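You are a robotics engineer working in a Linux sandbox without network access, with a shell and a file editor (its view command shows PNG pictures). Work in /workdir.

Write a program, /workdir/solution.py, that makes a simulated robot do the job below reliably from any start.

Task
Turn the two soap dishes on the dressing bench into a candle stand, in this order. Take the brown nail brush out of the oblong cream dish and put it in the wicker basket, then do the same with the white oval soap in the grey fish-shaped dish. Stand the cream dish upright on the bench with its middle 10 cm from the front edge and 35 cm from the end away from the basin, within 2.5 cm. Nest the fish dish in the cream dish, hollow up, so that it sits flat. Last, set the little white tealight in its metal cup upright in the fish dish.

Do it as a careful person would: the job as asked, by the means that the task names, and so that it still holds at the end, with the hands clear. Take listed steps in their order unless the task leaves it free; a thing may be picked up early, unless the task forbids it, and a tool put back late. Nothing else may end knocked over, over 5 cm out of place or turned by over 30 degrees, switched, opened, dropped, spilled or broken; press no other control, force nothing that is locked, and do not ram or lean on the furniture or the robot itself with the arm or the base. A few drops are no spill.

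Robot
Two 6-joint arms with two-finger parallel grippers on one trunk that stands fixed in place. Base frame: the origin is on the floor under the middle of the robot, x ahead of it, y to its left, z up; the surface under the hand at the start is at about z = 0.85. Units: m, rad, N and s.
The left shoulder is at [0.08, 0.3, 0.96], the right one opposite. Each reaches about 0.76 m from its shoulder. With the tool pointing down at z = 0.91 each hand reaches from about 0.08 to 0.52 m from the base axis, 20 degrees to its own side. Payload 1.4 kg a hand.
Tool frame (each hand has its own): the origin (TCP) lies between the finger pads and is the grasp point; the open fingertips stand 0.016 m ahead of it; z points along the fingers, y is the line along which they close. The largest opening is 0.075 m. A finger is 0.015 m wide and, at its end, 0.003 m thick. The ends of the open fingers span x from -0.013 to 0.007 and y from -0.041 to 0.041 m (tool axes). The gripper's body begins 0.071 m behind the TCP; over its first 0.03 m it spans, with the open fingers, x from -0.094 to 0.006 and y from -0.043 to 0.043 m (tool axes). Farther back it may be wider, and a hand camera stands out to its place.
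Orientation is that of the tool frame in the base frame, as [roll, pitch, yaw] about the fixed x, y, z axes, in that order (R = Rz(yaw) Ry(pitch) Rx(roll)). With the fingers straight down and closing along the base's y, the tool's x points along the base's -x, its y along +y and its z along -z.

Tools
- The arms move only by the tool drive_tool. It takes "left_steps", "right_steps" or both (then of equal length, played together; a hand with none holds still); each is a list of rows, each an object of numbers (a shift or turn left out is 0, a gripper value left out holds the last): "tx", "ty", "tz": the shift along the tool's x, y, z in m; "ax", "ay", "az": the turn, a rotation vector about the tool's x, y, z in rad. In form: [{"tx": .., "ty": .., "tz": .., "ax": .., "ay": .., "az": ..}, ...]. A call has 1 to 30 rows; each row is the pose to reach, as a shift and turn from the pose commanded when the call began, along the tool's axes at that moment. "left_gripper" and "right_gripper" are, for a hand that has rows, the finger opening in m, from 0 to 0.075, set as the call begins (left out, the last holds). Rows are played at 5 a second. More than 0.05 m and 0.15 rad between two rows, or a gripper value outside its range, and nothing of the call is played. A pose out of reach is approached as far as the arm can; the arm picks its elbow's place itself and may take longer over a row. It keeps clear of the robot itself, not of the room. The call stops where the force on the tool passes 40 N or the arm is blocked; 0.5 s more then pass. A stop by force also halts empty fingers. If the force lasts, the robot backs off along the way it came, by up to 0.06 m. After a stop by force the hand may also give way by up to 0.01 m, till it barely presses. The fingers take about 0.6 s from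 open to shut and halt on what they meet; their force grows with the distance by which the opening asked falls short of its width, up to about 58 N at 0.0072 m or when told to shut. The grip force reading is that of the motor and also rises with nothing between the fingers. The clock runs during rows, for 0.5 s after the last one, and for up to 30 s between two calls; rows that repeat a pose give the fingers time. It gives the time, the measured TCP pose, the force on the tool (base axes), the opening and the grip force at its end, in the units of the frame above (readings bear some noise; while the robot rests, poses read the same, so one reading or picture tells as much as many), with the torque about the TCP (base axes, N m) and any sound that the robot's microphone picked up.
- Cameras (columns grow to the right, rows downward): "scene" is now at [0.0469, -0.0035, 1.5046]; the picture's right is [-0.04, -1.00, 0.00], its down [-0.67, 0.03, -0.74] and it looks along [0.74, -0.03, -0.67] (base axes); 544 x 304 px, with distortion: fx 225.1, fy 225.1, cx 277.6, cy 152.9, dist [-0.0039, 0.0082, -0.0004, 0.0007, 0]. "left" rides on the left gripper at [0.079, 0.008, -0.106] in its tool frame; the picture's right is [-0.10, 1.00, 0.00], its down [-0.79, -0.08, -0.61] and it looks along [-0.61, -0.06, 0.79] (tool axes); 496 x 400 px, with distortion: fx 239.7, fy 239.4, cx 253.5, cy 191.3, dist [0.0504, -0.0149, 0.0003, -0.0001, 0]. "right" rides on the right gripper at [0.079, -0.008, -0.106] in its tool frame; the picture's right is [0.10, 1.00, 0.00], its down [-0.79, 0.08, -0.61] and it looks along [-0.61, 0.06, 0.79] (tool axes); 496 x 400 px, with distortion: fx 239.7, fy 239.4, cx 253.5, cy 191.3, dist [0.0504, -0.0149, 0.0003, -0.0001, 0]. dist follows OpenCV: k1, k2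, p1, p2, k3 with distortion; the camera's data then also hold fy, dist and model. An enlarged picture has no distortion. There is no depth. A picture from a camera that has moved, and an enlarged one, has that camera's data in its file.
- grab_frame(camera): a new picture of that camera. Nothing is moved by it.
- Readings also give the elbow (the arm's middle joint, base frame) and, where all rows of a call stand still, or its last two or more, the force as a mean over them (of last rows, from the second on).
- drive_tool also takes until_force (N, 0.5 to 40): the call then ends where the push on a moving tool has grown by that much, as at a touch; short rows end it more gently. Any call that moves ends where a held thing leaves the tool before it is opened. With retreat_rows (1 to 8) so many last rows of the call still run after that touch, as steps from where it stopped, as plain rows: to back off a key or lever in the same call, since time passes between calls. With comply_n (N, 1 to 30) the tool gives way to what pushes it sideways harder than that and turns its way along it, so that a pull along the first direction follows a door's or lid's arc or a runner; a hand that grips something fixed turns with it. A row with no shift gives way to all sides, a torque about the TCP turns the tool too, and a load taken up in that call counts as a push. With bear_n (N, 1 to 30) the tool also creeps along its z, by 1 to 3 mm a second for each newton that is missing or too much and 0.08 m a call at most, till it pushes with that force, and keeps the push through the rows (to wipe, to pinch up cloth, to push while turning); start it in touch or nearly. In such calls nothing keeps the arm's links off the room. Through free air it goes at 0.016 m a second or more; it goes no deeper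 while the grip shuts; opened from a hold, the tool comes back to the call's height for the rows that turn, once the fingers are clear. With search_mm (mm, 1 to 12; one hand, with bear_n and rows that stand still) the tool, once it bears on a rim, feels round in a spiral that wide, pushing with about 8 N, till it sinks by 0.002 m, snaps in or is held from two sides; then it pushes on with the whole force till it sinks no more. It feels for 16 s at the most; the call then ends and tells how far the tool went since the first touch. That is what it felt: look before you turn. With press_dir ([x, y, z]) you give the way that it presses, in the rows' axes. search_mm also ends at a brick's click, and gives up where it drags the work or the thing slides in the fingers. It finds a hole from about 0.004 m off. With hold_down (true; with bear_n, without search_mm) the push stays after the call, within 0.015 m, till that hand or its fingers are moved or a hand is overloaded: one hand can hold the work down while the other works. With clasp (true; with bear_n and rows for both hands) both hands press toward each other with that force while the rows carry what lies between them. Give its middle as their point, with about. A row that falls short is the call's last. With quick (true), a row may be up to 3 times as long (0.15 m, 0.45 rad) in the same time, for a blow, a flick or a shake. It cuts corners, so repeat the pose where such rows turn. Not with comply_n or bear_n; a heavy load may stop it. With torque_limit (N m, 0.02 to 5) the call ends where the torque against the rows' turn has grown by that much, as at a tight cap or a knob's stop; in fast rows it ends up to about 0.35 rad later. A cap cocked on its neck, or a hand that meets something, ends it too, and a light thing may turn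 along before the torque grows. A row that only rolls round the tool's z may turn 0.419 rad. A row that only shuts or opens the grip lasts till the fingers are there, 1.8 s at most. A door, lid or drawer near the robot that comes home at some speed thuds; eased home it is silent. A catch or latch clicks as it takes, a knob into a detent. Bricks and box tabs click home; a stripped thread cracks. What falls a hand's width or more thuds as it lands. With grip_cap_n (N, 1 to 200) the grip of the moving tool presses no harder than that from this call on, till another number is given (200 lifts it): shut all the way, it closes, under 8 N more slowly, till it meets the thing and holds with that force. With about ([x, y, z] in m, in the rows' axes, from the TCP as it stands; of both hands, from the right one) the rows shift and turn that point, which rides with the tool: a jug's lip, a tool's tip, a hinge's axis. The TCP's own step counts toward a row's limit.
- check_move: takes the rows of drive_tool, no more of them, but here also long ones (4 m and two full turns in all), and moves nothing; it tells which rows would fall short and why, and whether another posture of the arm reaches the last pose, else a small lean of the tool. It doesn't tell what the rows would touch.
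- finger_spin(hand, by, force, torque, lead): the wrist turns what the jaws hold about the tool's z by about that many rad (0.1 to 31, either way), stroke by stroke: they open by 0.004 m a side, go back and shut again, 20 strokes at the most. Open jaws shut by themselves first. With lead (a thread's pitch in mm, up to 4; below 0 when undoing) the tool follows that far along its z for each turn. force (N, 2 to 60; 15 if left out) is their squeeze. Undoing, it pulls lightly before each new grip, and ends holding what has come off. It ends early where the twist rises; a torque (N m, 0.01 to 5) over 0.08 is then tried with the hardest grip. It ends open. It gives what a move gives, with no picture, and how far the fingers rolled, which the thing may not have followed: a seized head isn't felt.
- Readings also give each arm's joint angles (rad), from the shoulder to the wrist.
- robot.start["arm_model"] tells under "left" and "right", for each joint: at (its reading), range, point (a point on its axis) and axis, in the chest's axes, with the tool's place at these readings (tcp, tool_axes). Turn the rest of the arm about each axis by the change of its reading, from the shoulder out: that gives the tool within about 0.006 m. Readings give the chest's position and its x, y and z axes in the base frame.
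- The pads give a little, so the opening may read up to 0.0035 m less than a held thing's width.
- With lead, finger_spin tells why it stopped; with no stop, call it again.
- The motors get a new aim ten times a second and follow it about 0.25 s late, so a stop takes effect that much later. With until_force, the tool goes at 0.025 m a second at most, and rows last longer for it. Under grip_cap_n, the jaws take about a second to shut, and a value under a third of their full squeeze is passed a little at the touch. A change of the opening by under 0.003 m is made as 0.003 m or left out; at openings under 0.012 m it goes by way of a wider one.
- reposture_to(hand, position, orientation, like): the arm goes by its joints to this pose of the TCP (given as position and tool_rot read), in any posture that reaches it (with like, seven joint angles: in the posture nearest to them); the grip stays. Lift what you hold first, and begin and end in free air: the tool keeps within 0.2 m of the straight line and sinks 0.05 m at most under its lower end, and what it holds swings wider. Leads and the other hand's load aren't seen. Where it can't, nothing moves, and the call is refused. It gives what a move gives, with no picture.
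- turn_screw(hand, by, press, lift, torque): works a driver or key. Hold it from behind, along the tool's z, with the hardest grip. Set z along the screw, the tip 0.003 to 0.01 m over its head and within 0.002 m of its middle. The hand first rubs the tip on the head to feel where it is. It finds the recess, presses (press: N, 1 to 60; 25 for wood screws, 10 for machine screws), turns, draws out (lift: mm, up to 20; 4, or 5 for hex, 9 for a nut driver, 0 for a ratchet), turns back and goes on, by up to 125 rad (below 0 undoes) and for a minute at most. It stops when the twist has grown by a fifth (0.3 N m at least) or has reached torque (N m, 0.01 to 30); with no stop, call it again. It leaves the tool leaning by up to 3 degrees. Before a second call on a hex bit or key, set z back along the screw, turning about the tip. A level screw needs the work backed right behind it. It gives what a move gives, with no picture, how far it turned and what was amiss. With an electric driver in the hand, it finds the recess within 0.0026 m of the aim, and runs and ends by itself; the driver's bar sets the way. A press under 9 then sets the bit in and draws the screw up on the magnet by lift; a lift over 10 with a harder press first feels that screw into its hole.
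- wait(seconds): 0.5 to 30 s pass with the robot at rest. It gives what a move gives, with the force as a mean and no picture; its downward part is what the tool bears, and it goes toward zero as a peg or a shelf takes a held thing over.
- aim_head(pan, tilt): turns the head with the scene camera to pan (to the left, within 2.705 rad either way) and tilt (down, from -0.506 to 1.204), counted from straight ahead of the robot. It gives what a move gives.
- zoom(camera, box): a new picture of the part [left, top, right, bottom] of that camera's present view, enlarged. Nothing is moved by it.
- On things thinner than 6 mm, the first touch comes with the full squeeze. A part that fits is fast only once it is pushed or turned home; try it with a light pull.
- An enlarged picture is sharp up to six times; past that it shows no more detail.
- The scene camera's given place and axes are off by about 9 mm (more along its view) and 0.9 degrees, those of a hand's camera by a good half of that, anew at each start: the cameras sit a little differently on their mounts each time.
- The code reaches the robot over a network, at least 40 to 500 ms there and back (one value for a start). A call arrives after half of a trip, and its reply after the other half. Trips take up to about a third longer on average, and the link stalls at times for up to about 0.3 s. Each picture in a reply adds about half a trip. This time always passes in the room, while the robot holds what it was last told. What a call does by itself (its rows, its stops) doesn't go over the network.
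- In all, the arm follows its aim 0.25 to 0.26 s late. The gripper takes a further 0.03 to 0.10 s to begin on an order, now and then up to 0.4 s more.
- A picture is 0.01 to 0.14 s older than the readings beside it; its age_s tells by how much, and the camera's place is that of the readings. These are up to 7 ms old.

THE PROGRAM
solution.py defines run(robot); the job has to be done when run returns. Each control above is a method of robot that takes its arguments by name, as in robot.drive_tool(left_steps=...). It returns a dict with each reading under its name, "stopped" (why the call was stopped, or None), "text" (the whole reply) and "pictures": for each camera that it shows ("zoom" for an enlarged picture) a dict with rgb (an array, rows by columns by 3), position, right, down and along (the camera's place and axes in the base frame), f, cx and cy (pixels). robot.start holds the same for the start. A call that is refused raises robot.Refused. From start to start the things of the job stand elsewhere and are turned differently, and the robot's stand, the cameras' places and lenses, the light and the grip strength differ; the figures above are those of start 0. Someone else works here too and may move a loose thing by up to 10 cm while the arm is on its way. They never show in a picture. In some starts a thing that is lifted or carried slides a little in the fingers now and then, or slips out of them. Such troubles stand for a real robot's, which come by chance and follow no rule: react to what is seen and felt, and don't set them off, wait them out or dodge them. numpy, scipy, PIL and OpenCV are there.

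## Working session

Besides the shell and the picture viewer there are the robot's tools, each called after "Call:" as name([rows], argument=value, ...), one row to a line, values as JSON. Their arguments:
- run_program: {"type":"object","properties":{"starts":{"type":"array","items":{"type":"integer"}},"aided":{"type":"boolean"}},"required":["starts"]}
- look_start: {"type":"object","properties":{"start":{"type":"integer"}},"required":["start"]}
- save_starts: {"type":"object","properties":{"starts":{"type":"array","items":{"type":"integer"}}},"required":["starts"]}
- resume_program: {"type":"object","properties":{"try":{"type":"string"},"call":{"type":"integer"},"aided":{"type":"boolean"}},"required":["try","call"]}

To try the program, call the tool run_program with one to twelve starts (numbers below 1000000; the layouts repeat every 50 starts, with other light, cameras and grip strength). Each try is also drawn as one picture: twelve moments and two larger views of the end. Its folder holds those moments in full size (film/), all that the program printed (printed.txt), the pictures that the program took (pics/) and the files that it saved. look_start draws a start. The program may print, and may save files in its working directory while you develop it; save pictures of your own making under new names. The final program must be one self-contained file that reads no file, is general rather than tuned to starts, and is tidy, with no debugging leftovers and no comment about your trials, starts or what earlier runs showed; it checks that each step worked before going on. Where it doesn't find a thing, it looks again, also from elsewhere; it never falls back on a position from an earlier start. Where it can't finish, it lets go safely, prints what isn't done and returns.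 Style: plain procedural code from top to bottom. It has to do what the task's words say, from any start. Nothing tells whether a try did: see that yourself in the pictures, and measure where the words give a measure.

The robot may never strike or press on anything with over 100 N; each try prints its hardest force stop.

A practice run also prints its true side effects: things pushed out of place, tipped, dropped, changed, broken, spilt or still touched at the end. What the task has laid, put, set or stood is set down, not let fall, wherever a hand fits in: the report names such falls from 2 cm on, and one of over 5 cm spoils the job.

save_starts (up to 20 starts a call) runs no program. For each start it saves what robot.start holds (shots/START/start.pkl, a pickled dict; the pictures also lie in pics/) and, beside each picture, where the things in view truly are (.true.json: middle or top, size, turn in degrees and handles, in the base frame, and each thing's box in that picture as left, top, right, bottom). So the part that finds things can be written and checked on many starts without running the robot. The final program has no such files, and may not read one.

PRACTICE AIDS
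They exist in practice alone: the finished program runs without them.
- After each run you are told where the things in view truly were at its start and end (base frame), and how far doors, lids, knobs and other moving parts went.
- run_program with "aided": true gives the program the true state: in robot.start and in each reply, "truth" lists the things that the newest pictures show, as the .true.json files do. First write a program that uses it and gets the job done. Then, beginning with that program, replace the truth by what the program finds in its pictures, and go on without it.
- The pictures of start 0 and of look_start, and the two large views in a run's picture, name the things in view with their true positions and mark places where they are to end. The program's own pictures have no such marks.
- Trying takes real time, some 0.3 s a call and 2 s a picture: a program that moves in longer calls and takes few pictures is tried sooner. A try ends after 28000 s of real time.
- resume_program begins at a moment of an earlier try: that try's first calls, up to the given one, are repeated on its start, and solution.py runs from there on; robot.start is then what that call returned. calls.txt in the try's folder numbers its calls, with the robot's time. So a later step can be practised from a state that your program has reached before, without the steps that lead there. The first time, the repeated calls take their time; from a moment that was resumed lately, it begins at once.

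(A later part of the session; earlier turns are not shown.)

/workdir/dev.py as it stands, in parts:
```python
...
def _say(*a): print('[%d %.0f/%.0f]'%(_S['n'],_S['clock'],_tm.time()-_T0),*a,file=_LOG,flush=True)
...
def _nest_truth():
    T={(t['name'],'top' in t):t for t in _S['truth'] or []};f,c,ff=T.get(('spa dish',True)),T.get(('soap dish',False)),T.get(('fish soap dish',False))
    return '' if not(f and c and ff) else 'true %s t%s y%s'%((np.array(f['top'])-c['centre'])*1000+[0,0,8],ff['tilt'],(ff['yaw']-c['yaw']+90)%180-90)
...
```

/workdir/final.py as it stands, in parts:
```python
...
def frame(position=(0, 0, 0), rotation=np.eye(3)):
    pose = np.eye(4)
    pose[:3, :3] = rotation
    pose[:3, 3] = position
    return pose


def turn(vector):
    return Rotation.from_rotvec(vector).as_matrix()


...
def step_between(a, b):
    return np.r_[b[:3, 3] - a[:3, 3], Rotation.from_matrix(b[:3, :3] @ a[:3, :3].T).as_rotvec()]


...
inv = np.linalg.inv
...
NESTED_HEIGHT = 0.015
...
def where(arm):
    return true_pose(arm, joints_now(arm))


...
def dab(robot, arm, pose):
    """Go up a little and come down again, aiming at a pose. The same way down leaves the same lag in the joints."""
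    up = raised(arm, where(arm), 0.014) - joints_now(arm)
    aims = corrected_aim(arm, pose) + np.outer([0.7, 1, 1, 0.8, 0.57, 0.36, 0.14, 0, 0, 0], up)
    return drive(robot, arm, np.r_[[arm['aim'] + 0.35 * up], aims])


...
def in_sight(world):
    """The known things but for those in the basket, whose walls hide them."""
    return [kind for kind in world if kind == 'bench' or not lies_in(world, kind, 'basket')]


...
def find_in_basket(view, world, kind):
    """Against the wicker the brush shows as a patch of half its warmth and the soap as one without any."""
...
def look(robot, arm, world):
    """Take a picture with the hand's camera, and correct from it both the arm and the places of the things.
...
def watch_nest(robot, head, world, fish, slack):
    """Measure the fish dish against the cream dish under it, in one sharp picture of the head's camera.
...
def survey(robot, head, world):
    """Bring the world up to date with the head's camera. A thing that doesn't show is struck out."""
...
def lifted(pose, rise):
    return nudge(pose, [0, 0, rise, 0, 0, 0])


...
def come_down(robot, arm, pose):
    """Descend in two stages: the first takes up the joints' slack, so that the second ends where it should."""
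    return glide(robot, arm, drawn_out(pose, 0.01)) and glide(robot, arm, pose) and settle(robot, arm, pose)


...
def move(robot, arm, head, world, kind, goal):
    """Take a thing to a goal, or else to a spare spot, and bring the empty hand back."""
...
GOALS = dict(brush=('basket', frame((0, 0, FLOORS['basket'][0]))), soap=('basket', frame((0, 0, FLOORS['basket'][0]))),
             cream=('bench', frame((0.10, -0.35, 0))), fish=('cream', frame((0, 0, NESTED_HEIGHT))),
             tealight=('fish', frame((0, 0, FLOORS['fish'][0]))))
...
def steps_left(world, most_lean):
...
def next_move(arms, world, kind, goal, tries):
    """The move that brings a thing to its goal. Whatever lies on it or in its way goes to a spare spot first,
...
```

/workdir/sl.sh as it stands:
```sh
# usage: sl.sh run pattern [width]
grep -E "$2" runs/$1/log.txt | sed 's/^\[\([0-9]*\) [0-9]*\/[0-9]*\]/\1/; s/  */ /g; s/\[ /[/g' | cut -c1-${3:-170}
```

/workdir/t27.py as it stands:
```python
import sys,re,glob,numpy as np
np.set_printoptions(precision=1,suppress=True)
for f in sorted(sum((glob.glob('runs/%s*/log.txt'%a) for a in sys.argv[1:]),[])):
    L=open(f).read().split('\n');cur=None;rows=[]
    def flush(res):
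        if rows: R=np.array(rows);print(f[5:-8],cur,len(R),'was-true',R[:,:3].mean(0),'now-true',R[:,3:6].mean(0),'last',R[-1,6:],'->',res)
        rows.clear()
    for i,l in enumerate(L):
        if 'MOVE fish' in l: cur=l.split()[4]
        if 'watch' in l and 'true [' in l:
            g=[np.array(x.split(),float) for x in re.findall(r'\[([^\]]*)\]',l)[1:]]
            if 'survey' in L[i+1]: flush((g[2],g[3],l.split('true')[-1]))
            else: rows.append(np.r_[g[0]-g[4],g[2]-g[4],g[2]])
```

Call:
run_program(starts=[330,337,344,351,358,365,372,379], aided=true)

```text
start 330: the program ran to its end; ended at 723 s after 386 calls; force stops 0; side effects: none; picture: runs/027_start330/film.png
truly, at the start (base frame, m): worn nail brush middle [0.51, -0.03, 0.876], turned 180.0 degrees; guest basket top [0.716, 0.123, 0.858], turned -94.0 degrees; guest soap middle [0.51, 0.25, 0.871], turned -180.0 degrees; soap dish middle [0.51, -0.03, 0.862], turned 180.0 degrees; dressing bench top top [0.79, -0.31, 0.85], turned -180.0 degrees; fish soap dish middle [0.499, 0.25, 0.865], turned 180.0 degrees; soap dish top [0.51, -0.03, 0.86], turned 180.0 degrees; tealight middle [0.484, -0.172, 0.858], turned 168.0 degrees; spa dish top [0.51, 0.25, 0.854], turned 180.0 degrees; bench top left drawer middle [0.624, 0.221, 0.634], slid to 0.0 (shut 0.0, open 0.43); guest basket middle [0.716, 0.123, 0.9], turned -94.0 degrees; comb middle [0.79, -0.44, 0.852], turned 174.0 degrees; hairbrush middle [0.8, -0.541, 0.87], turned -168.0 degrees; face cloth middle [0.839, -0.216, 0.853], its own corners [[0.997, -0.061, 0.853], [0.695, -0.058, 0.853], [0.687, -0.362, 0.853], [0.989, -0.364, 0.853]], 100% lying open
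truly, at the end (base frame, m): worn nail brush middle [0.698, 0.146, 0.871], turned 175.0 degrees; guest basket top [0.716, 0.123, 0.858], turned -94.0 degrees; guest soap middle [0.735, 0.066, 0.875], turned 110.0 degrees; soap dish middle [0.502, 0.112, 0.862], turned -178.0 degrees; dressing bench top top [0.79, -0.31, 0.85], turned -180.0 degrees; fish soap dish middle [0.491, 0.11, 0.88], turned -177.0 degrees; soap dish top [0.502, 0.112, 0.86], turned -178.0 degrees; tealight middle [0.504, 0.11, 0.877], turned 123.0 degrees; spa dish top [0.502, 0.112, 0.869], turned -177.0 degrees; towel warmer switch middle [0.528, 0.68, 0.834], turned to -7.0 degrees (shut -7.0, open 7.0)
truly, parts that move: bench top left drawer slides from 0 (shut) to 430 (open) mm: 0 at the start, 0 to 0 on the way, 0 at the end; towel warmer switch turns from -7 (shut) to 7 (open) degrees: -7 at the start, -7 to -7 on the way, -7 at the end; towel warmer door turns from 0 (shut) to 110 (open) degrees: 0 at the start, 0 to 0 on the way, 0 at the end; linen cupboard left door turns from 0 (shut) to 100 (open) degrees: 0 at the start, 0 to 0 on the way, 0 at the end
Not done: nest the fish dish flat in the cream dish

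start 337: the program ran to its end; ended at 603 s after 292 calls; force stops 0; side effects: guest soap was let fall 3 cm into its place; picture: runs/027_start337/film.png
truly, at the start (base frame, m): worn nail brush middle [0.46, -0.08, 0.876], turned 180.0 degrees; guest basket top [0.681, 0.065, 0.858], turned 98.0 degrees; guest soap middle [0.46, 0.2, 0.871], turned -180.0 degrees; soap dish middle [0.46, -0.08, 0.862], turned 180.0 degrees; dressing bench top top [0.74, -0.36, 0.85], turned -180.0 degrees; fish soap dish middle [0.449, 0.2, 0.865], turned 180.0 degrees; soap dish top [0.46, -0.08, 0.86], turned 180.0 degrees; tealight middle [0.496, -0.304, 0.858], turned 155.0 degrees; spa dish top [0.46, 0.2, 0.854], turned 180.0 degrees; bench top left drawer middle [0.574, 0.171, 0.634], slid to 0.0 (shut 0.0, open 0.43); guest basket middle [0.681, 0.065, 0.9], turned 98.0 degrees; comb middle [0.74, -0.49, 0.852], turned 174.0 degrees; face cloth middle [0.789, -0.266, 0.853], its own corners [[0.947, -0.111, 0.853], [0.645, -0.108, 0.853], [0.637, -0.412, 0.853], [0.939, -0.414, 0.853]], 100% lying open; hairbrush middle [0.75, -0.591, 0.87], turned -168.0 degrees; linen cupboard left door middle [0.384, -0.205, 0.449], turned to 0.0 degrees (shut 0.0, open 100.0)
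truly, at the end (base frame, m): worn nail brush middle [0.652, 0.127, 0.871], turned -172.0 degrees; guest basket top [0.681, 0.065, 0.858], turned 98.0 degrees; guest soap middle [0.721, 0.03, 0.875], turned 129.0 degrees; soap dish middle [0.448, 0.062, 0.862], turned -180.0 degrees; dressing bench top top [0.74, -0.36, 0.85], turned -180.0 degrees; fish soap dish middle [0.441, 0.061, 0.876], turned 179.0 degrees; soap dish top [0.448, 0.062, 0.86], turned -180.0 degrees; tealight middle [0.453, 0.064, 0.875], turned -118.0 degrees; spa dish top [0.453, 0.061, 0.867], turned 179.0 degrees; towel warmer switch middle [0.478, 0.63, 0.834], turned to -7.0 degrees (shut -7.0, open 7.0); towel warmer door middle [0.477, 0.779, 0.999], turned to 0.0 degrees (shut 0.0, open 110.0)
truly, parts that move: bench top left drawer slides from 0 (shut) to 430 (open) mm: 0 at the start, 0 to 0 on the way, 0 at the end; linen cupboard left door turns from 0 (shut) to 100 (open) degrees: 0 at the start, 0 to 0 on the way, 0 at the end; towel warmer door turns from 0 (shut) to 110 (open) degrees: 0 at the start, 0 to 0 on the way, 0 at the end; towel warmer switch turns from -7 (shut) to 7 (open) degrees: -7 at the start, -7 to -7 on the way, -7 at the end
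Not done: nest the fish dish flat in the cream dish

start 344: the program ran to its end; ended at 453 s after 234 calls; force stops 0; side effects: none; picture: runs/027_start344/film.png
truly, at the start (base frame, m): worn nail brush middle [0.41, -0.08, 0.876], turned 180.0 degrees; guest basket top [0.6, 0.06, 0.858], turned -90.0 degrees; guest soap middle [0.41, 0.2, 0.871], turned -180.0 degrees; soap dish middle [0.41, -0.08, 0.862], turned 180.0 degrees; dressing bench top top [0.69, -0.36, 0.85], turned -180.0 degrees; fish soap dish middle [0.399, 0.2, 0.865], turned 180.0 degrees; soap dish top [0.41, -0.08, 0.86], turned 180.0 degrees; tealight middle [0.453, -0.288, 0.858], turned 112.0 degrees; spa dish top [0.41, 0.2, 0.854], turned 180.0 degrees; bench top left drawer middle [0.524, 0.171, 0.634], slid to 0.0 (shut 0.0, open 0.43); guest basket middle [0.6, 0.06, 0.9], turned -90.0 degrees; face cloth middle [0.739, -0.266, 0.853], its own corners [[0.897, -0.111, 0.853], [0.595, -0.108, 0.853], [0.587, -0.412, 0.853], [0.889, -0.414, 0.853]], 100% lying open; comb middle [0.69, -0.49, 0.852], turned 174.0 degrees; hairbrush middle [0.7, -0.591, 0.87], turned -168.0 degrees
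truly, at the end (base frame, m): worn nail brush middle [0.593, 0.06, 0.871], turned 156.0 degrees; guest basket top [0.6, 0.06, 0.858], turned -90.0 degrees; guest soap middle [0.619, 0.138, 0.875], turned 89.0 degrees; soap dish middle [0.396, 0.061, 0.862], turned -179.0 degrees; dressing bench top top [0.69, -0.36, 0.85], turned -180.0 degrees; fish soap dish middle [0.385, 0.062, 0.88], turned -178.0 degrees; soap dish top [0.396, 0.061, 0.86], turned -179.0 degrees; tealight middle [0.396, 0.066, 0.878], turned -156.0 degrees; spa dish top [0.396, 0.063, 0.869], turned -178.0 degrees; towel warmer switch middle [0.428, 0.63, 0.834], turned to -7.0 degrees (shut -7.0, open 7.0); towel warmer door middle [0.427, 0.779, 0.999], turned to 0.0 degrees (shut 0.0, open 110.0)
truly, parts that move: bench top left drawer slides from 0 (shut) to 430 (open) mm: 0 at the start, 0 to 0 on the way, 0 at the end; towel warmer door turns from 0 (shut) to 110 (open) degrees: 0 at the start, 0 to 0 on the way, 0 at the end; towel warmer switch turns from -7 (shut) to 7 (open) degrees: -7 at the start, -7 to -7 on the way, -7 at the end; linen cupboard left door turns from 0 (shut) to 100 (open) degrees: 0 at the start, 0 to 0 on the way, 0 at the end

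start 351: the program ran to its end; ended at 344 s after 196 calls; force stops 0; side effects: none; picture: runs/027_start351/film.png
truly, at the start (base frame, m): worn nail brush middle [0.51, -0.03, 0.876], turned 180.0 degrees; guest basket top [0.7, 0.11, 0.858], turned -90.0 degrees; guest soap middle [0.51, 0.25, 0.871], turned -180.0 degrees; soap dish middle [0.51, -0.03, 0.862], turned 180.0 degrees; dressing bench top top [0.79, -0.31, 0.85], turned -180.0 degrees; fish soap dish middle [0.499, 0.25, 0.865], turned 180.0 degrees; soap dish top [0.51, -0.03, 0.86], turned 180.0 degrees; tealight middle [0.573, -0.164, 0.858], turned -85.0 degrees; spa dish top [0.51, 0.25, 0.854], turned 180.0 degrees; bench top left drawer middle [0.624, 0.221, 0.634], slid to 0.0 (shut 0.0, open 0.43); guest basket middle [0.7, 0.11, 0.9], turned -90.0 degrees; comb middle [0.79, -0.44, 0.852], turned 174.0 degrees
truly, at the end (base frame, m): worn nail brush middle [0.683, 0.147, 0.871], turned 180.0 degrees; guest basket top [0.7, 0.11, 0.858], turned -90.0 degrees; guest soap middle [0.723, 0.06, 0.875], turned 116.0 degrees; soap dish middle [0.507, 0.121, 0.862], turned -179.0 degrees; dressing bench top top [0.79, -0.31, 0.85], turned -180.0 degrees; fish soap dish middle [0.496, 0.124, 0.88], turned -179.0 degrees; soap dish top [0.507, 0.121, 0.86], turned -179.0 degrees; tealight middle [0.506, 0.123, 0.877], turned -22.0 degrees; spa dish top [0.507, 0.124, 0.869], turned -179.0 degrees; towel warmer switch middle [0.528, 0.68, 0.834], turned to -7.0 degrees (shut -7.0, open 7.0)
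truly, parts that move: bench top left drawer slides from 0 (shut) to 430 (open) mm: 0 at the start, 0 to 0 on the way, 0 at the end; towel warmer switch turns from -7 (shut) to 7 (open) degrees: -7 at the start, -7 to -7 on the way, -7 at the end; towel warmer door turns from 0 (shut) to 110 (open) degrees: 0 at the start, 0 to 0 on the way, 0 at the end; linen cupboard left door turns from 0 (shut) to 100 (open) degrees: 0 at the start, 0 to 0 on the way, 0 at the end

start 358: the program ran to its end; ended at 403 s after 212 calls; force stops 0; side effects: none; picture: runs/027_start358/film.png
truly, at the start (base frame, m): worn nail brush middle [0.51, -0.08, 0.876], turned 180.0 degrees; guest basket top [0.7, 0.06, 0.858], turned -90.0 degrees; guest soap middle [0.51, 0.2, 0.871], turned -180.0 degrees; soap dish middle [0.51, -0.08, 0.862], turned 180.0 degrees; dressing bench top top [0.79, -0.36, 0.85], turned -180.0 degrees; fish soap dish middle [0.499, 0.2, 0.865], turned 180.0 degrees; soap dish top [0.51, -0.08, 0.86], turned 180.0 degrees; tealight middle [0.528, -0.283, 0.858], turned 124.0 degrees; spa dish top [0.51, 0.2, 0.854], turned 180.0 degrees; bench top left drawer middle [0.624, 0.171, 0.634], slid to 0.0 (shut 0.0, open 0.43); guest basket middle [0.7, 0.06, 0.9], turned -90.0 degrees; comb middle [0.79, -0.49, 0.852], turned 174.0 degrees; face cloth middle [0.839, -0.266, 0.853], its own corners [[0.997, -0.111, 0.853], [0.695, -0.108, 0.853], [0.687, -0.412, 0.853], [0.989, -0.414, 0.853]], 100% lying open; linen cupboard left door middle [0.434, -0.205, 0.449], turned to 0.0 degrees (shut 0.0, open 100.0)
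truly, at the end (base frame, m): worn nail brush middle [0.679, 0.103, 0.871], turned 176.0 degrees; guest basket top [0.7, 0.06, 0.858], turned -90.0 degrees; guest soap middle [0.743, 0.019, 0.875], turned 116.0 degrees; soap dish middle [0.51, 0.062, 0.862], turned 168.0 degrees; dressing bench top top [0.79, -0.36, 0.85], turned -180.0 degrees; fish soap dish middle [0.5, 0.064, 0.879], turned 174.0 degrees; soap dish top [0.51, 0.062, 0.86], turned 168.0 degrees; tealight middle [0.512, 0.06, 0.877], turned -158.0 degrees; spa dish top [0.51, 0.062, 0.868], turned 174.0 degrees
truly, parts that move: bench top left drawer slides from 0 (shut) to 430 (open) mm: 0 at the start, 0 to 0 on the way, 0 at the end; linen cupboard left door turns from 0 (shut) to 100 (open) degrees: 0 at the start, 0 to 0 on the way, 0 at the end; towel warmer switch turns from -7 (shut) to 7 (open) degrees: -7 at the start, -7 to -7 on the way, -7 at the end; towel warmer door turns from 0 (shut) to 110 (open) degrees: 0 at the start, 0 to 0 on the way, 0 at the end

start 365: the program ran to its end; ended at 429 s after 201 calls; force stops 0; side effects: none; picture: runs/027_start365/film.png
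truly, at the start (base frame, m): worn nail brush middle [0.51, -0.08, 0.876], turned 180.0 degrees; guest basket top [0.7, 0.06, 0.858], turned -90.0 degrees; guest soap middle [0.51, 0.2, 0.871], turned -180.0 degrees; soap dish middle [0.51, -0.08, 0.862], turned 180.0 degrees; dressing bench top top [0.79, -0.36, 0.85], turned -180.0 degrees; fish soap dish middle [0.499, 0.2, 0.865], turned 180.0 degrees; soap dish top [0.51, -0.08, 0.86], turned 180.0 degrees; tealight middle [0.638, -0.267, 0.858], turned -26.0 degrees; spa dish top [0.51, 0.2, 0.854], turned 180.0 degrees; towel warmer switch middle [0.528, 0.63, 0.834], turned to -7.0 degrees (shut -7.0, open 7.0); bench top left drawer middle [0.624, 0.171, 0.634], slid to 0.0 (shut 0.0, open 0.43); guest basket middle [0.7, 0.06, 0.9], turned -90.0 degrees; comb middle [0.79, -0.49, 0.852], turned 174.0 degrees; face cloth middle [0.839, -0.266, 0.853], its own corners [[0.997, -0.111, 0.853], [0.695, -0.108, 0.853], [0.687, -0.412, 0.853], [0.989, -0.414, 0.853]], 100% lying open; linen cupboard left door middle [0.434, -0.205, 0.449], turned to 0.0 degrees (shut 0.0, open 100.0)
truly, at the end (base frame, m): worn nail brush middle [0.683, 0.101, 0.871], turned -178.0 degrees; guest basket top [0.7, 0.06, 0.858], turned -90.0 degrees; guest soap middle [0.698, -0.01, 0.875], turned -179.0 degrees; soap dish middle [0.502, 0.064, 0.862], turned 180.0 degrees; dressing bench top top [0.79, -0.36, 0.85], turned -180.0 degrees; fish soap dish middle [0.491, 0.066, 0.88], turned 180.0 degrees; soap dish top [0.502, 0.064, 0.86], turned 180.0 degrees; tealight middle [0.5, 0.066, 0.877], turned 51.0 degrees; spa dish top [0.501, 0.066, 0.869], turned 180.0 degrees; towel warmer switch middle [0.528, 0.63, 0.834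], turned to -7.0 degrees (shut -7.0, open 7.0)
truly, parts that move: towel warmer switch turns from -7 (shut) to 7 (open) degrees: -7 at the start, -7 to -7 on the way, -7 at the end; bench top left drawer slides from 0 (shut) to 430 (open) mm: 0 at the start, 0 to 0 on the way, 0 at the end; linen cupboard left door turns from 0 (shut) to 100 (open) degrees: 0 at the start, 0 to 0 on the way, 0 at the end; towel warmer door turns from 0 (shut) to 110 (open) degrees: 0 at the start, 0 to 0 on the way, 0 at the end

start 372: the program ran to its end; ended at 364 s after 200 calls; force stops 0; side effects: none; picture: runs/027_start372/film.png
truly, at the start (base frame, m): worn nail brush middle [0.41, -0.03, 0.876], turned 180.0 degrees; guest basket top [0.649, 0.099, 0.858], turned 90.0 degrees; guest soap middle [0.41, 0.25, 0.871], turned -180.0 degrees; soap dish middle [0.41, -0.03, 0.862], turned 180.0 degrees; dressing bench top top [0.69, -0.31, 0.85], turned -180.0 degrees; fish soap dish middle [0.399, 0.25, 0.865], turned 180.0 degrees; soap dish top [0.41, -0.03, 0.86], turned 180.0 degrees; tealight middle [0.531, -0.22, 0.858], turned -159.0 degrees; spa dish top [0.41, 0.25, 0.854], turned 180.0 degrees; bench top left drawer middle [0.524, 0.221, 0.634], slid to 0.0 (shut 0.0, open 0.43); face cloth middle [0.739, -0.216, 0.853], its own corners [[0.897, -0.061, 0.853], [0.595, -0.058, 0.853], [0.587, -0.362, 0.853], [0.889, -0.364, 0.853]], 100% lying open; hairbrush middle [0.7, -0.541, 0.87], turned -168.0 degrees; guest basket middle [0.649, 0.099, 0.9], turned 90.0 degrees
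truly, at the end (base frame, m): worn nail brush middle [0.634, 0.168, 0.871], turned -179.0 degrees; guest basket top [0.649, 0.099, 0.858], turned 90.0 degrees; guest soap middle [0.638, 0.061, 0.875], turned -170.0 degrees; soap dish middle [0.398, 0.111, 0.862], turned 180.0 degrees; dressing bench top top [0.69, -0.31, 0.85], turned -180.0 degrees; fish soap dish middle [0.387, 0.11, 0.88], turned 179.0 degrees; soap dish top [0.398, 0.111, 0.86], turned 180.0 degrees; tealight middle [0.397, 0.114, 0.877], turned -82.0 degrees; spa dish top [0.398, 0.109, 0.869], turned 179.0 degrees; towel warmer switch middle [0.428, 0.68, 0.834], turned to -7.0 degrees (shut -7.0, open 7.0)
truly, parts that move: bench top left drawer slides from 0 (shut) to 430 (open) mm: 0 at the start, 0 to 0 on the way, 0 at the end; towel warmer door turns from 0 (shut) to 110 (open) degrees: 0 at the start, 0 to 0 on the way, 0 at the end; towel warmer switch turns from -7 (shut) to 7 (open) degrees: -7 at the start, -7 to -7 on the way, -7 at the end

start 379: the program ran to its end; ended at 485 s after 225 calls; force stops 0; side effects: none; picture: runs/027_start379/film.png
truly, at the start (base frame, m): worn nail brush middle [0.46, -0.08, 0.876], turned 180.0 degrees; guest basket top [0.65, 0.06, 0.858], turned -90.0 degrees; guest soap middle [0.46, 0.2, 0.871], turned -180.0 degrees; soap dish middle [0.46, -0.08, 0.862], turned 180.0 degrees; dressing bench top top [0.74, -0.36, 0.85], turned -180.0 degrees; fish soap dish middle [0.449, 0.2, 0.865], turned 180.0 degrees; soap dish top [0.46, -0.08, 0.86], turned 180.0 degrees; tealight middle [0.528, -0.242, 0.858], turned 105.0 degrees; spa dish top [0.46, 0.2, 0.854], turned 180.0 degrees; bench top left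 drawer middle [0.574, 0.171, 0.634], slid to 0.0 (shut 0.0, open 0.43); guest basket middle [0.65, 0.06, 0.9], turned -90.0 degrees; comb middle [0.74, -0.49, 0.852], turned 174.0 degrees; face cloth middle [0.789, -0.266, 0.853], its own corners [[0.947, -0.111, 0.853], [0.645, -0.108, 0.853], [0.637, -0.412, 0.853], [0.939, -0.414, 0.853]], 100% lying open; hairbrush middle [0.75, -0.591, 0.87], turned -168.0 degrees; linen cupboard left door middle [0.384, -0.205, 0.449], turned to 0.0 degrees (shut 0.0, open 100.0)
truly, at the end (base frame, m): worn nail brush middle [0.627, 0.118, 0.871], turned 175.0 degrees; guest basket top [0.65, 0.06, 0.858], turned -90.0 degrees; guest soap middle [0.686, 0.02, 0.875], turned 107.0 degrees; soap dish middle [0.449, 0.061, 0.862], turned 179.0 degrees; dressing bench top top [0.74, -0.36, 0.85], turned -180.0 degrees; fish soap dish middle [0.439, 0.06, 0.879], turned 177.0 degrees; soap dish top [0.449, 0.061, 0.86], turned 179.0 degrees; tealight middle [0.45, 0.063, 0.877], turned -176.0 degrees; spa dish top [0.45, 0.059, 0.869], turned 177.0 degrees; towel warmer switch middle [0.478, 0.63, 0.834], turned to -7.0 degrees (shut -7.0, open 7.0); towel warmer door middle [0.477, 0.779, 0.999], turned to 0.0 degrees (shut 0.0, open 110.0)
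truly, parts that move: bench top left drawer slides from 0 (shut) to 430 (open) mm: 0 at the start, 0 to 0 on the way, 0 at the end; linen cupboard left door turns from 0 (shut) to 100 (open) degrees: 0 at the start, 0 to 0 on the way, 0 at the end; towel warmer door turns from 0 (shut) to 110 (open) degrees: 0 at the start, 0 to 0 on the way, 0 at the end; towel warmer switch turns from -7 (shut) to 7 (open) degrees: -7 at the start, -7 to -7 on the way, -7 at the end
```

```bash
cd /workdir; python3 t27.py 027 | sed 's/array//g; s/  */ /g; s/\[ /[/g; s/last.*->//; s/027_start//; s/[(),]//g'; for s in 330 337 344 351 358 365 372 379; do echo == $s $(sh sl.sh 027_start$s 'MOVE|PICK.*False|PUT F|!!|SEEK|HEADCH|Trace' 70 | sed 's/MOVE //; s/\[.*\]//' | tr '\n' ';'); done
```

```text
330 left 4 was-true [-0.3 3.8 2.2] now-true [-0.3 0.6 0.5]  [5.9 1.3 12.8] [0.9 -4.3 1. ] ' [7. 1. 13.] t6 y2.0'
330 left 6 was-true [0.3 1.9 1.4] now-true [0.4 0.1 -1.1]  [-5.1 -1.6 12.6] [-0.3 4.4 1.2] ' [-4. -2. 13.] t5 y0.0'
330 left 4 was-true [-0.7 1.3 0.9] now-true [-0.9 -0.1 0.8]  [-0.8 0.1 14.3] [1.2 0.6 0.8] ' [0. -1. 15.] t0 y1.0'
337 left 6 was-true [0.5 2.7 1.6] now-true [0.4 0.6 -0.3]  [-4.9 0.5 12.5] [0.6 4.9 0.7] ' [-4. 0. 13.] t5 y1.0'
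337 left 1 was-true [0.1 1.2 1.9] now-true [0. -0.4 0.7]  [2.9 0.  13.8] [0.8 -2.9 -0.7] ' [5. 1. 13.] t5 y0.0'
337 right 4 was-true [-0.3 -1. 1.8] now-true [-0.5 0.2 0.8]  [3.6 -1.7 13.2] [-0.1 -3.5 -1. ] ' [5. -1. 13.] t5 y-1.0'
344 left 4 was-true [-0.4 2.6 1.5] now-true [-0.5 0.3 -0.1]  [-1.1 1.5 14.4] [0.6 1.  0.5] ' [0. 2. 15.] t1 y1.0'
351 left 6 was-true [-0.5 2.4 1.7] now-true [-0.7 -0.2 0.8]  [-0.4 2.5 14.4] [0.2 0.5 -0.5] ' [0. 3. 15.] t0 y0.0'
358 left 6 was-true [-1.4 3.2 2.8] now-true [-1.7 0.1 2.5]  [0.4 -0.  14.4] [-1.3 -0.8 5.6] ' [0. 0. 14.] t2 y6.0'
365 left 6 was-true [0.2 1.2 0.5] now-true [-0. -0.5 0.1]  [-0.5 2.3 14.4] [0.4 0.8 0.2] ' [-1. 2. 15.] t1 y0.0'
372 left 6 was-true [0.2 3. 2. ] now-true [0.1 0.6 0.1]  [0.3 -0.9 14.4] [1.4 -0.1 -0.9] ' [0. -2. 15.] t0 y-1.0'
379 left 3 was-true [-0.6 3. 2.1] now-true [-0.8 0.1 0.9]  [4.4 -1.3 13. ] [0.2 -4.  0.2] ' [5. -1. 13.] t5 y1.0'
379 right 4 was-true [-1.5 -0.7 1.5] now-true [-1.9 0.9 1.4]  [-0.6 -2.  14.3] [-0.2 0.3 -2. ] ' [1. -2. 15.] t1 y-2.0'
== 330 9 brush left basket 1.29;39 soap left basket 2.61;58 HEADCHECK True [(np.float64(0.6037453531679955), np.float64(0.78125;77 cream left bench 0.25;90 !! drive_tool stopped in row 5 (left hand): the held thing left the;90 PUT FAILED 0.0;99 cream right bench 0.27;128 fish left cream 0.50;184 fish right cream 0.98;196 PICK fish False 0.0065;207 fish left cream 1.10;269 fish right cream 1.19;294 PUT FAILED 0.0036;295 PUT FAILED 0.0036;310 fish left cream 1.15;356 tealight left fish 1.09;
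== 337 9 brush left basket 1.05;42 soap left basket 2.25;74 cream right bench 0.13;99 fish left cream 0.45;158 fish right cream 0.81;168 PICK fish False 0.0065;178 fish left cream 1.07;211 fish right cream 1.08;262 tealight right fish 0.61;
== 344 9 brush left basket 0.81;24 !! drive_tool stopped in row 6 (left hand): the held thing left the;24 PUT FAILED 0.0106;35 brush right basket 0.96;66 soap left basket 1.54;98 cream right bench 0.18;113 !! drive_tool stopped in row 5 (right hand): the held thing left t;113 PUT FAILED 0.0;122 cream left bench 0.23;151 fish left cream 0.49;207 tealight right fish 0.46;
== 351 9 brush left basket 1.34;40 soap left basket 2.33;59 HEADCHECK True [(np.float64(0.5956210805742496), np.float64(0.80625;78 cream right bench 0.27;106 fish left cream 0.55;169 tealight right fish 1.33;
== 358 9 brush left basket 1.36;45 soap left basket 2.26;64 HEADCHECK True [(np.float64(0.5746888421860102), np.float64(0.7875);80 cream right bench 0.23;114 fish left cream 0.54;185 tealight right fish 1.01;
== 365 9 brush left basket 1.27;41 soap left basket 2.83;71 cream right bench 0.22;98 fish left cream 0.56;174 tealight right fish 0.94;
== 372 9 brush left basket 0.82;42 soap left basket 1.51;72 cream left bench 0.12;101 fish left cream 0.39;171 tealight right fish 0.59;
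== 379 9 brush left basket 0.96;41 soap left basket 1.79;75 cream right bench 0.19;104 fish left cream 0.53;150 fish right cream 0.78;195 tealight right fish 0.67;
```

```bash
cd /workdir && for s in 330 337 379; do echo == $s; sh sl.sh 027_start$s 'watch|sidle|RELEASE|MOVE fish|PICK fish' 150 | sed -n '/MOVE fish/,$p' | sed 's/watch //; s/True was.*now//' | grep -v -E 'sidle -?0.[0-2]'; done
```

```text
== 330
128 MOVE fish left cream [0.0, 0.0] 0.50
138 PICK fish True 0.0036
148 0.72  [-0.4 -1.9 16.9] [0.6 -0.4 -0.9] true [-1. -3. 18.] t0 y-1.0
152 sidle -1.1
154 0.77  [-0.4 1.4 18.5] [1. 0. 0.4] true [0. 1. 18.] t0 y0.0
161 sidle 1.0
163 0.78  [-0.7 4.2 18.5] [1.1 0.3 -0.1] true [0. 4. 17.] t0 y0.0
171 sidle -0.3
173 0.77  [0.3 1.5 17. ] [0.5 0.1 0.8] true [1. 1. 16.] t1 y1.0
174 RELEASE 0.0176
184 0.75  [5.9 1.3 12.8] [0.9 -4.3 1. ] true [7. 1. 13.] t6 y2.0
184 MOVE fish right cream [0.00088, 0.0] 0.98
196 PICK fish False 0.0065
197 RELEASE 0.0205
207 0.74  [4.4 -0.9 13.4] [1.9 -3.8 -1. ] true [6. -1. 13.] t6 y-2.0
207 MOVE fish left cream [0.00176, 0.0] 1.10
216 PICK fish True 0.0036
227 0.74  [0.2 1.8 14.8] [0.4 -0. 0.1] true [-1. 2. 17.] t1 y2.0
232 0.70  [-1.5 -0.2 19. ] [0.3 -0.3 -0.2] true [-3. 0. 21.] t0 y1.0
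236 0.76  [-4. 1.1 17.3] [0.9 0.1 0.2] true [-3. 2. 17.] t0 y1.0
239 sidle 1.0
241 0.77  [-2.8 2. 17.1] [1.1 0.1 0.6] true [-2. 2. 17.] t0 y2.0
243 sidle 1.0
245 0.77  [-0.3 4. 14.8] [1.1 -0.2 0.6] true [-1. 3. 17.] t0 y2.0
252 0.77  [-1.1 2.8 15.2] [0.8 -0.1 0.4] true [-2. 2. 16.] t0 y2.0
258 sidle -0.8
259 RELEASE 0.0176
269 0.79  [-5.1 -1.6 12.6] [-0.3 4.4 1.2] true [-4. -2. 13.] t5 y0.0
269 MOVE fish right cream [0.00088, 0.0] 1.19
281 PICK fish True 0.0036
294 0.81 False was [-1.2 0.6 18.3] [-0.1 0. -0.3] now [-1.4 2. 18.8] [-0.4 0.6 0.3] true [0. 2. 17.] t1 y-1.0
302 RELEASE 0.0176
310 MOVE fish left cream [0.00088, 0.0] 1.15
321 PICK fish True 0.0036
331 0.75  [-2.8 0.8 19.3] [0.3 -0.2 1.1] true [-2. 1. 19.] t0 y2.0
338 0.75  [-0.5 -0.5 15.4] [-0.1 -0.3 1.6] true [0. 0. 15.] t0 y2.0
344 sidle -0.4
346 0.76  [-0.8 -0.7 15.8] [-0. -0.2 1.1] true [0. -1. 15.] t0 y1.0
347 RELEASE 0.0176
356 0.76  [-0.8 0.1 14.3] [1.2 0.6 0.8] true [0. -1. 15.] t0 y1.0
375 RELEASE 0.0515
386 0.74  [0.4 0.3 12.6] [5.7 0.6 0.6] true [0. 0. 15.] t6 y1.0
== 337
99 MOVE fish left cream [0.0, 0.0] 0.45
110 PICK fish True 0.0035
119 0.77  [0.5 -0.7 15. ] [0.4 -0.2 1. ] true [0. -1. 15.] t0 y1.0
125 sidle -0.5
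127 0.75  [0.5 0.7 14.5] [1.1 -0.1 0.7] true [0. 0. 15.] t1 y1.0
130 0.76  [-0.9 0.7 16. ] [1.3 0.3 0.9] true [-1. 0. 16.] t1 y1.0
134 sidle 1.0
136 0.76  [-0.7 0.6 15.5] [1.1 0.2 0.8] true [-1. 0. 16.] t0 y1.0
138 sidle 0.7
140 0.75  [-0.6 0.7 15.7] [1.3 0.4 0.8] true [-1. 0. 16.] t0 y1.0
144 sidle 0.7
146 0.78  [-0.5 0.7 15.4] [1.1 0.3 0.8] true [-1. 0. 16.] t0 y1.0
147 RELEASE 0.0175
158 0.79  [-4.9 0.5 12.5] [0.6 4.9 0.7] true [-4. 0. 13.] t5 y1.0
158 MOVE fish right cream [0.00088, 0.0] 0.81
168 PICK fish False 0.0065
169 RELEASE 0.0205
178 0.80  [-5. 0.1 12.4] [-1. 5. 1.7] true [-4. 0. 13.] t5 y2.0
178 MOVE fish left cream [0.00176, 0.0] 1.07
190 PICK fish True 0.0035
199 0.75  [2. 0.6 16.7] [0.9 -0.2 -0.6] true [2. 1. 16.] t1 y0.0
200 RELEASE 0.0175
211 0.76  [2.9 0. 13.8] [0.8 -2.9 -0.7] true [5. 1. 13.] t5 y0.0
211 MOVE fish right cream [0.0011278535636027394, 0.0] 1.08
222 PICK fish True 0.0035
231 0.80  [-0.8 -0.8 17. ] [-0.4 0.3 -1.2] true [0. -1. 16.] t1 y-1.0
236 sidle -0.5
238 0.78  [0.5 -0.6 17. ] [-0.4 -0.3 -0.7] true [1. -1. 16.] t1 y-1.0
242 sidle 0.6
244 0.77  [0.6 -0.8 16.7] [-0.4 -0.4 -0.6] true [1. -1. 16.] t1 y-1.0
250 sidle 0.5
252 0.78  [0.7 -1. 16.4] [-0.3 -0.6 -0.6] true [1. -1. 16.] t1 y-1.0
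253 RELEASE 0.0175
262 0.75  [3.6 -1.7 13.2] [-0.1 -3.5 -1. ] true [5. -1. 13.] t5 y-1.0
282 RELEASE 0.051
292 0.72  [3.9 -1.7 12.6] [-0.1 -3.7 -0.8] true [5. -1. 13.] t5 y-1.0
== 379
104 MOVE fish left cream [0.0, 0.0] 0.53
114 PICK fish True 0.0034
124 0.72  [-0.5 -0.7 20. ] [0.3 0.1 0.3] true [0. -1. 19.] t0 y0.0
131 0.69  [-1.1 -0. 15.3] [0.3 0.9 0.2] true [0. 0. 15.] t1 y0.0
136 sidle -1.2
138 0.72  [0.1 0.1 17.3] [1.2 -0.1 0.9] true [1. 0. 16.] t0 y1.0
139 RELEASE 0.0175
150 0.74  [4.4 -1.3 13. ] [0.2 -4. 0.2] true [5. -1. 13.] t5 y1.0
150 MOVE fish right cream [-0.00088, 0.0] 0.78
160 PICK fish True 0.0034
170 0.79  [-2.1 2.2 20. ] [0.4 0.8 0.1] true [-1. 1. 19.] t0 y0.0
174 0.78  [-1. 1. 18.2] [0.1 1.1 -0. ] true [1. 0. 17.] t1 y0.0
178 sidle 0.7
180 0.79  [-2. 0.1 16.6] [0.1 0.9 -1.4] true [0. -1. 15.] t0 y-2.0
183 sidle 1.0
185 0.77  [-1.4 -1.6 16.6] [-0.3 -0.2 -1. ] true [1. -2. 15.] t1 y-2.0
186 RELEASE 0.0173
195 0.79  [-0.6 -2. 14.3] [-0.2 0.3 -2. ] true [1. -2. 15.] t1 y-2.0
215 RELEASE 0.0511
225 0.78  [-0.6 -1.9 14.4] [-0.3 0.3 -1.8] true [1. -2. 15.] t1 y-2.0
```

```bash
cd /workdir && cat > e3.py <<'E'
_EXP={41:[(10,2,0),(15,2,0),(20,2,0),(25,2,0),(30,2,0),(40,2,0),(20,0,0),(15,0,0)],
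      46:[(-20,-2,1.5),(-15,-2,1.5),(-10,-2,1.5),(-30,-2,1.5),(-25,-2,1.5),(-40,-2,1.5),(-25,0,0),(-10,0,0)],
      36:[(25,0,-2),(20,0,-2),(15,0,-2),(10,0,-2),(30,0,-2),(35,0,-2),(30,0,0),(6,1.5,0)]}
def steer_into_nest(robot, arm, head, world, seat):
    if not come_down(robot, arm, lifted(world['cream'] @ seat @ inv(arm['held'][1]), 0.006)): return False
    for attempt in range(2):
        look(robot, arm, world)
        fish, seen = watch_nest(robot, head, world, where(arm) @ arm['held'][1], [0.0001, 0.002, 0.001, 0.01, 0.01, 0.02])
        aim, in_hand = lifted(world['cream'] @ seat, 0.0025), inv(where(arm)) @ fish
        if attempt: break
        for _ in range(2):
            if (np.abs(step_between(inv(aim) @ where(arm) @ in_hand, np.eye(4)))[:3]<0.0012).all(): break
            dab(robot, arm, aim @ inv(in_hand))
    return True
def work(robot, arms, head, world):
    tries=collections.Counter()
    while steps_left(world,1)[0]!='fish' and sum(tries.values())<8:
        k=steps_left(world,1)[0];tries[k]+=1
        cost, arm, kind, goal = next_move(arms, world, k, GOALS[k], tries)
        move(robot, arm, head, world, kind, goal);view=survey(robot, head, world)
        if kind not in in_sight(world): find_in_basket(view, world, kind)
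    key=min(_EXP,key=lambda e:abs(e-100*world['bench'][1,3]-0.5))
    for yaw,dx,dy in _EXP[key]:
        _say('EXP',yaw,dx,dy)
        goal='cream',frame((dx/1000,dy/1000,NESTED_HEIGHT+0.0002*max(abs(yaw)-20,0)),turn([0,0,np.radians(yaw)]))
        cost, arm, kind, goal = next_move(arms, world, 'fish', goal, tries)
        move(robot, arm, head, world, kind, goal);survey(robot, head, world)
        _say('RESULT',_nest_truth())
E
cat final.py dev.py e3.py > solution.py; python3 -m py_compile solution.py
```

```text
(no output)
```

Call:
run_program(starts=[309,323,379], aided=true)

```text
start 309: the program ran to its end; ended at 741 s after 373 calls; force stops 0; side effects: none; picture: runs/028_start309/film.png
truly, at the start (base frame, m): worn nail brush middle [0.46, -0.03, 0.876], turned 180.0 degrees; guest basket top [0.65, 0.11, 0.858], turned -90.0 degrees; guest soap middle [0.46, 0.25, 0.871], turned -180.0 degrees; soap dish middle [0.46, -0.03, 0.862], turned 180.0 degrees; dressing bench top top [0.74, -0.31, 0.85], turned -180.0 degrees; fish soap dish middle [0.449, 0.25, 0.865], turned 180.0 degrees; soap dish top [0.46, -0.03, 0.86], turned 180.0 degrees; tealight middle [0.458, -0.117, 0.858], turned -162.0 degrees; spa dish top [0.46, 0.25, 0.854], turned 180.0 degrees; comb middle [0.74, -0.44, 0.852], turned 174.0 degrees; bench top left drawer middle [0.574, 0.221, 0.634], slid to 0.0 (shut 0.0, open 0.43); guest basket middle [0.65, 0.11, 0.9], turned -90.0 degrees; face cloth middle [0.789, -0.216, 0.853], its own corners [[0.947, -0.061, 0.853], [0.645, -0.058, 0.853], [0.637, -0.362, 0.853], [0.939, -0.364, 0.853]], 100% lying open; hairbrush middle [0.75, -0.541, 0.87], turned -168.0 degrees
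truly, at the end (base frame, m): worn nail brush middle [0.64, 0.158, 0.871], turned -176.0 degrees; guest basket top [0.65, 0.11, 0.858], turned -90.0 degrees; guest soap middle [0.638, 0.052, 0.875], turned -174.0 degrees; soap dish middle [0.444, 0.107, 0.862], turned -174.0 degrees; dressing bench top top [0.74, -0.31, 0.85], turned -180.0 degrees; fish soap dish middle [0.435, 0.106, 0.877], turned 176.0 degrees; soap dish top [0.444, 0.107, 0.86], turned -174.0 degrees; tealight middle [0.458, -0.117, 0.858], turned -162.0 degrees; spa dish top [0.446, 0.104, 0.867], turned 176.0 degrees; towel warmer switch middle [0.478, 0.68, 0.834], turned to -7.0 degrees (shut -7.0, open 7.0)
truly, parts that move: bench top left drawer slides from 0 (shut) to 430 (open) mm: 0 at the start, 0 to 0 on the way, 0 at the end; towel warmer switch turns from -7 (shut) to 7 (open) degrees: -7 at the start, -7 to -7 on the way, -7 at the end; towel warmer door turns from 0 (shut) to 110 (open) degrees: 0 at the start, 0 to 0 on the way, 0 at the end
Not done: nest the fish dish flat in the cream dish
Not done: set the tealight in the fish dish

start 323: the program ran to its end; ended at 875 s after 406 calls; force stops 0; side effects: none; picture: runs/028_start323/film.png
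truly, at the start (base frame, m): worn nail brush middle [0.41, -0.13, 0.876], turned 180.0 degrees; guest basket top [0.6, 0.01, 0.858], turned -90.0 degrees; guest soap middle [0.41, 0.15, 0.871], turned -180.0 degrees; soap dish middle [0.41, -0.13, 0.862], turned 180.0 degrees; fish soap dish middle [0.399, 0.15, 0.865], turned 180.0 degrees; soap dish top [0.41, -0.13, 0.86], turned 180.0 degrees; tealight middle [0.538, -0.18, 0.858], turned -8.0 degrees; spa dish top [0.41, 0.15, 0.854], turned 180.0 degrees; bench top left drawer middle [0.524, 0.121, 0.634], slid to 0.0 (shut 0.0, open 0.43); face cloth middle [0.739, -0.316, 0.853], its own corners [[0.897, -0.161, 0.853], [0.595, -0.158, 0.853], [0.587, -0.462, 0.853], [0.889, -0.464, 0.853]], 100% lying open; guest basket middle [0.6, 0.01, 0.9], turned -90.0 degrees; comb middle [0.69, -0.54, 0.852], turned 174.0 degrees; linen cupboard left door middle [0.334, -0.255, 0.449], turned to 0.0 degrees (shut 0.0, open 100.0); hairbrush middle [0.7, -0.641, 0.87], turned -168.0 degrees; towel warmer door middle [0.427, 0.729, 0.999], turned to 0.0 degrees (shut 0.0, open 110.0)
truly, at the end (base frame, m): worn nail brush middle [0.586, -0.056, 0.871], turned 176.0 degrees; guest basket top [0.603, 0.01, 0.858], turned -91.0 degrees; guest soap middle [0.575, 0.066, 0.875], turned -172.0 degrees; soap dish middle [0.405, -0.011, 0.862], turned -170.0 degrees; dressing bench top top [0.69, -0.41, 0.85], turned -180.0 degrees; fish soap dish middle [0.399, -0.014, 0.876], turned -166.0 degrees; soap dish top [0.405, -0.011, 0.86], turned -170.0 degrees; tealight middle [0.538, -0.18, 0.858], turned -8.0 degrees; spa dish top [0.41, -0.011, 0.867], turned -166.0 degrees; towel warmer door middle [0.427, 0.729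, 0.999], turned to 0.0 degrees (shut 0.0, open 110.0)
truly, parts that move: bench top left drawer slides from 0 (shut) to 430 (open) mm: 0 at the start, 0 to 0 on the way, 0 at the end; linen cupboard left door turns from 0 (shut) to 100 (open) degrees: 0 at the start, 0 to 0 on the way, 0 at the end; towel warmer door turns from 0 (shut) to 110 (open) degrees: 0 at the start, 0 to 0 on the way, 0 at the end; towel warmer switch turns from -7 (shut) to 7 (open) degrees: -7 at the start, -7 to -7 on the way, -7 at the end
Not done: stand the cream dish at its place
Not done: nest the fish dish flat in the cream dish
Not done: set the tealight in the fish dish

start 379: the program ran to its end; ended at 855 s after 390 calls; force stops 0; side effects: none; picture: runs/028_start379/film.png
truly, at the start (base frame, m): worn nail brush middle [0.46, -0.08, 0.876], turned 180.0 degrees; guest basket top [0.65, 0.06, 0.858], turned -90.0 degrees; guest soap middle [0.46, 0.2, 0.871], turned -180.0 degrees; soap dish middle [0.46, -0.08, 0.862], turned 180.0 degrees; dressing bench top top [0.74, -0.36, 0.85], turned -180.0 degrees; fish soap dish middle [0.449, 0.2, 0.865], turned 180.0 degrees; soap dish top [0.46, -0.08, 0.86], turned 180.0 degrees; tealight middle [0.528, -0.242, 0.858], turned 105.0 degrees; spa dish top [0.46, 0.2, 0.854], turned 180.0 degrees; bench top left drawer middle [0.574, 0.171, 0.634], slid to 0.0 (shut 0.0, open 0.43); guest basket middle [0.65, 0.06, 0.9], turned -90.0 degrees; comb middle [0.74, -0.49, 0.852], turned 174.0 degrees; face cloth middle [0.789, -0.266, 0.853], its own corners [[0.947, -0.111, 0.853], [0.645, -0.108, 0.853], [0.637, -0.412, 0.853], [0.939, -0.414, 0.853]], 100% lying open; hairbrush middle [0.75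, -0.591, 0.87], turned -168.0 degrees; linen cupboard left door middle [0.384, -0.205, 0.449], turned to 0.0 degrees (shut 0.0, open 100.0)
truly, at the end (base frame, m): worn nail brush middle [0.631, 0.123, 0.871], turned 177.0 degrees; guest basket top [0.65, 0.06, 0.858], turned -90.0 degrees; guest soap middle [0.683, 0.038, 0.875], turned 108.0 degrees; soap dish middle [0.448, 0.068, 0.862], turned 180.0 degrees; dressing bench top top [0.74, -0.36, 0.85], turned -180.0 degrees; fish soap dish middle [0.439, 0.065, 0.879], turned -164.0 degrees; soap dish top [0.448, 0.068, 0.86], turned 180.0 degrees; tealight middle [0.528, -0.242, 0.858], turned 105.0 degrees; spa dish top [0.451, 0.068, 0.87], turned -164.0 degrees; towel warmer switch middle [0.478, 0.63, 0.834], turned to -7.0 degrees (shut -7.0, open 7.0); towel warmer door middle [0.477, 0.779, 0.999], turned to 0.0 degrees (shut 0.0, open 110.0)
truly, parts that move: bench top left drawer slides from 0 (shut) to 430 (open) mm: 0 at the start, 0 to 0 on the way, 0 at the end; linen cupboard left door turns from 0 (shut) to 100 (open) degrees: 0 at the start, 0 to 0 on the way, 0 at the end; towel warmer door turns from 0 (shut) to 110 (open) degrees: 0 at the start, 0 to 0 on the way, 0 at the end; towel warmer switch turns from -7 (shut) to 7 (open) degrees: -7 at the start, -7 to -7 on the way, -7 at the end
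Not done: nest the fish dish flat in the cream dish
Not done: set the tealight in the fish dish
```

```bash
cd /workdir; cat > t30.py <<'E'
import sys,re,glob
for f in sorted(glob.glob('runs/%s*/log.txt'%sys.argv[1])):
    print(f[5:17]);last=''
    for l in open(f):
        l=re.sub(r' +',' ',l.strip()).replace('[ ','[')
        if 'EXP' in l: e=l.split('EXP')[1];last='';x=''
        if 'MOVE fish' in l: arm=l.split()[4][0]
        if 'watch' in l: w=l.split('true')[-1]
        if 'RELEASE' in l and 'w' in dir(): last=w
        if 'e' in dir() and ('PICK fish False' in l or '!!' in l or 'PUT F' in l): x+=l[l.index(']')+1:][:24]
        if 'RESULT' in l: print(e,arm,'|',last,'->',l.split('true')[-1],x)
E
python3 t30.py 028
```

```text
028_start309
 -20 -2 1.5 l |  [8. -2. 19.] t0 y-22.0 ->  [7. -5. 14.] t8 y-21.0 
 -15 -2 1.5 l |  [4. -1. 17.] t1 y-16.0 ->  [6. 4. 14.] t10 y-15.0 
 -10 -2 1.5 l |  [3. -2. 18.] t1 y-11.0 ->  [4. -3. 13.] t7 y-8.0 
 -30 -2 1.5 r |  [3. -1. 20.] t1 y-30.0 ->  [3. -5. 14.] t9 y-25.0 
 -25 -2 1.5 r |  [10. 0. 19.] t2 y-32.0 ->  [9. 0. 18.] t3 y-31.0 
 -40 -2 1.5 r |  [9. 0. 18.] t3 y-31.0 ->  [7. -5. 14.] t9 y-22.0  PICK fish False 0.0062
 -25 0 0 r |  [2. -2. 18.] t1 y-26.0 ->  [3. -5. 14.] t9 y-24.0 
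 -10 0 0 l |  [1. 0. 17.] t1 y-11.0 ->  [2. -3. 13.] t6 y-10.0 
028_start323
 25 0 -2 l |  [3. -4. 18.] t1 y24.0 ->  [4. -6. 14.] t9 y23.0 
 20 0 -2 r |  [0. -1. 18.] t1 y20.0 ->  [2. -5. 14.] t10 y15.0 
 15 0 -2 r |  [3. -2. 17.] t0 y16.0 ->  [4. -5. 14.] t9 y13.0 
 10 0 -2 r |  [2. -1. 17.] t0 y10.0 ->  [4. -3. 13.] t8 y9.0 
 30 0 -2 l |  [0. -4. 18.] t1 y19.0 ->  [1. -5. 14.] t8 y19.0 
 35 0 -2 l |  [-4. 6. 27.] t2 y32.0 ->  [1. 6. 14.] t9 y20.0 
 30 0 0 l |  [5. -3. 20.] t1 y29.0 ->  [6. -4. 14.] t9 y24.0 
 6 1.5 0 r |  [5. 6. 18.] t1 y8.0 ->  [5. 0. 13.] t6 y4.0 
028_start379
 10 2 0 l |  [1. 0. 17.] t1 y11.0 ->  [5. 0. 13.] t6 y6.0 
 15 2 0 l |  [4. -1. 19.] t1 y17.0 ->  [5. -1. 16.] t9 y17.0 
 20 2 0 l |  [3. 0. 17.] t0 y21.0 ->  [3. 4. 14.] t8 y20.0 
 25 2 0 l |  [4. 1. 19.] t0 y26.0 ->  [3. 5. 14.] t9 y23.0 
 30 2 0 l |  [3. 1. 18.] t0 y31.0 ->  [3. 1. 18.] t2 y30.0 
 40 2 0 l |  [2. 0. 22.] t1 y41.0 ->  [2. -1. 19.] t7 y39.0 
 20 0 0 r |  [4. -1. 17.] t1 y20.0 ->  [4. 4. 14.] t8 y20.0 
 15 0 0 l |  [1. 0. 17.] t0 y16.0 ->  [3. 0. 16.] t9 y16.0 
```

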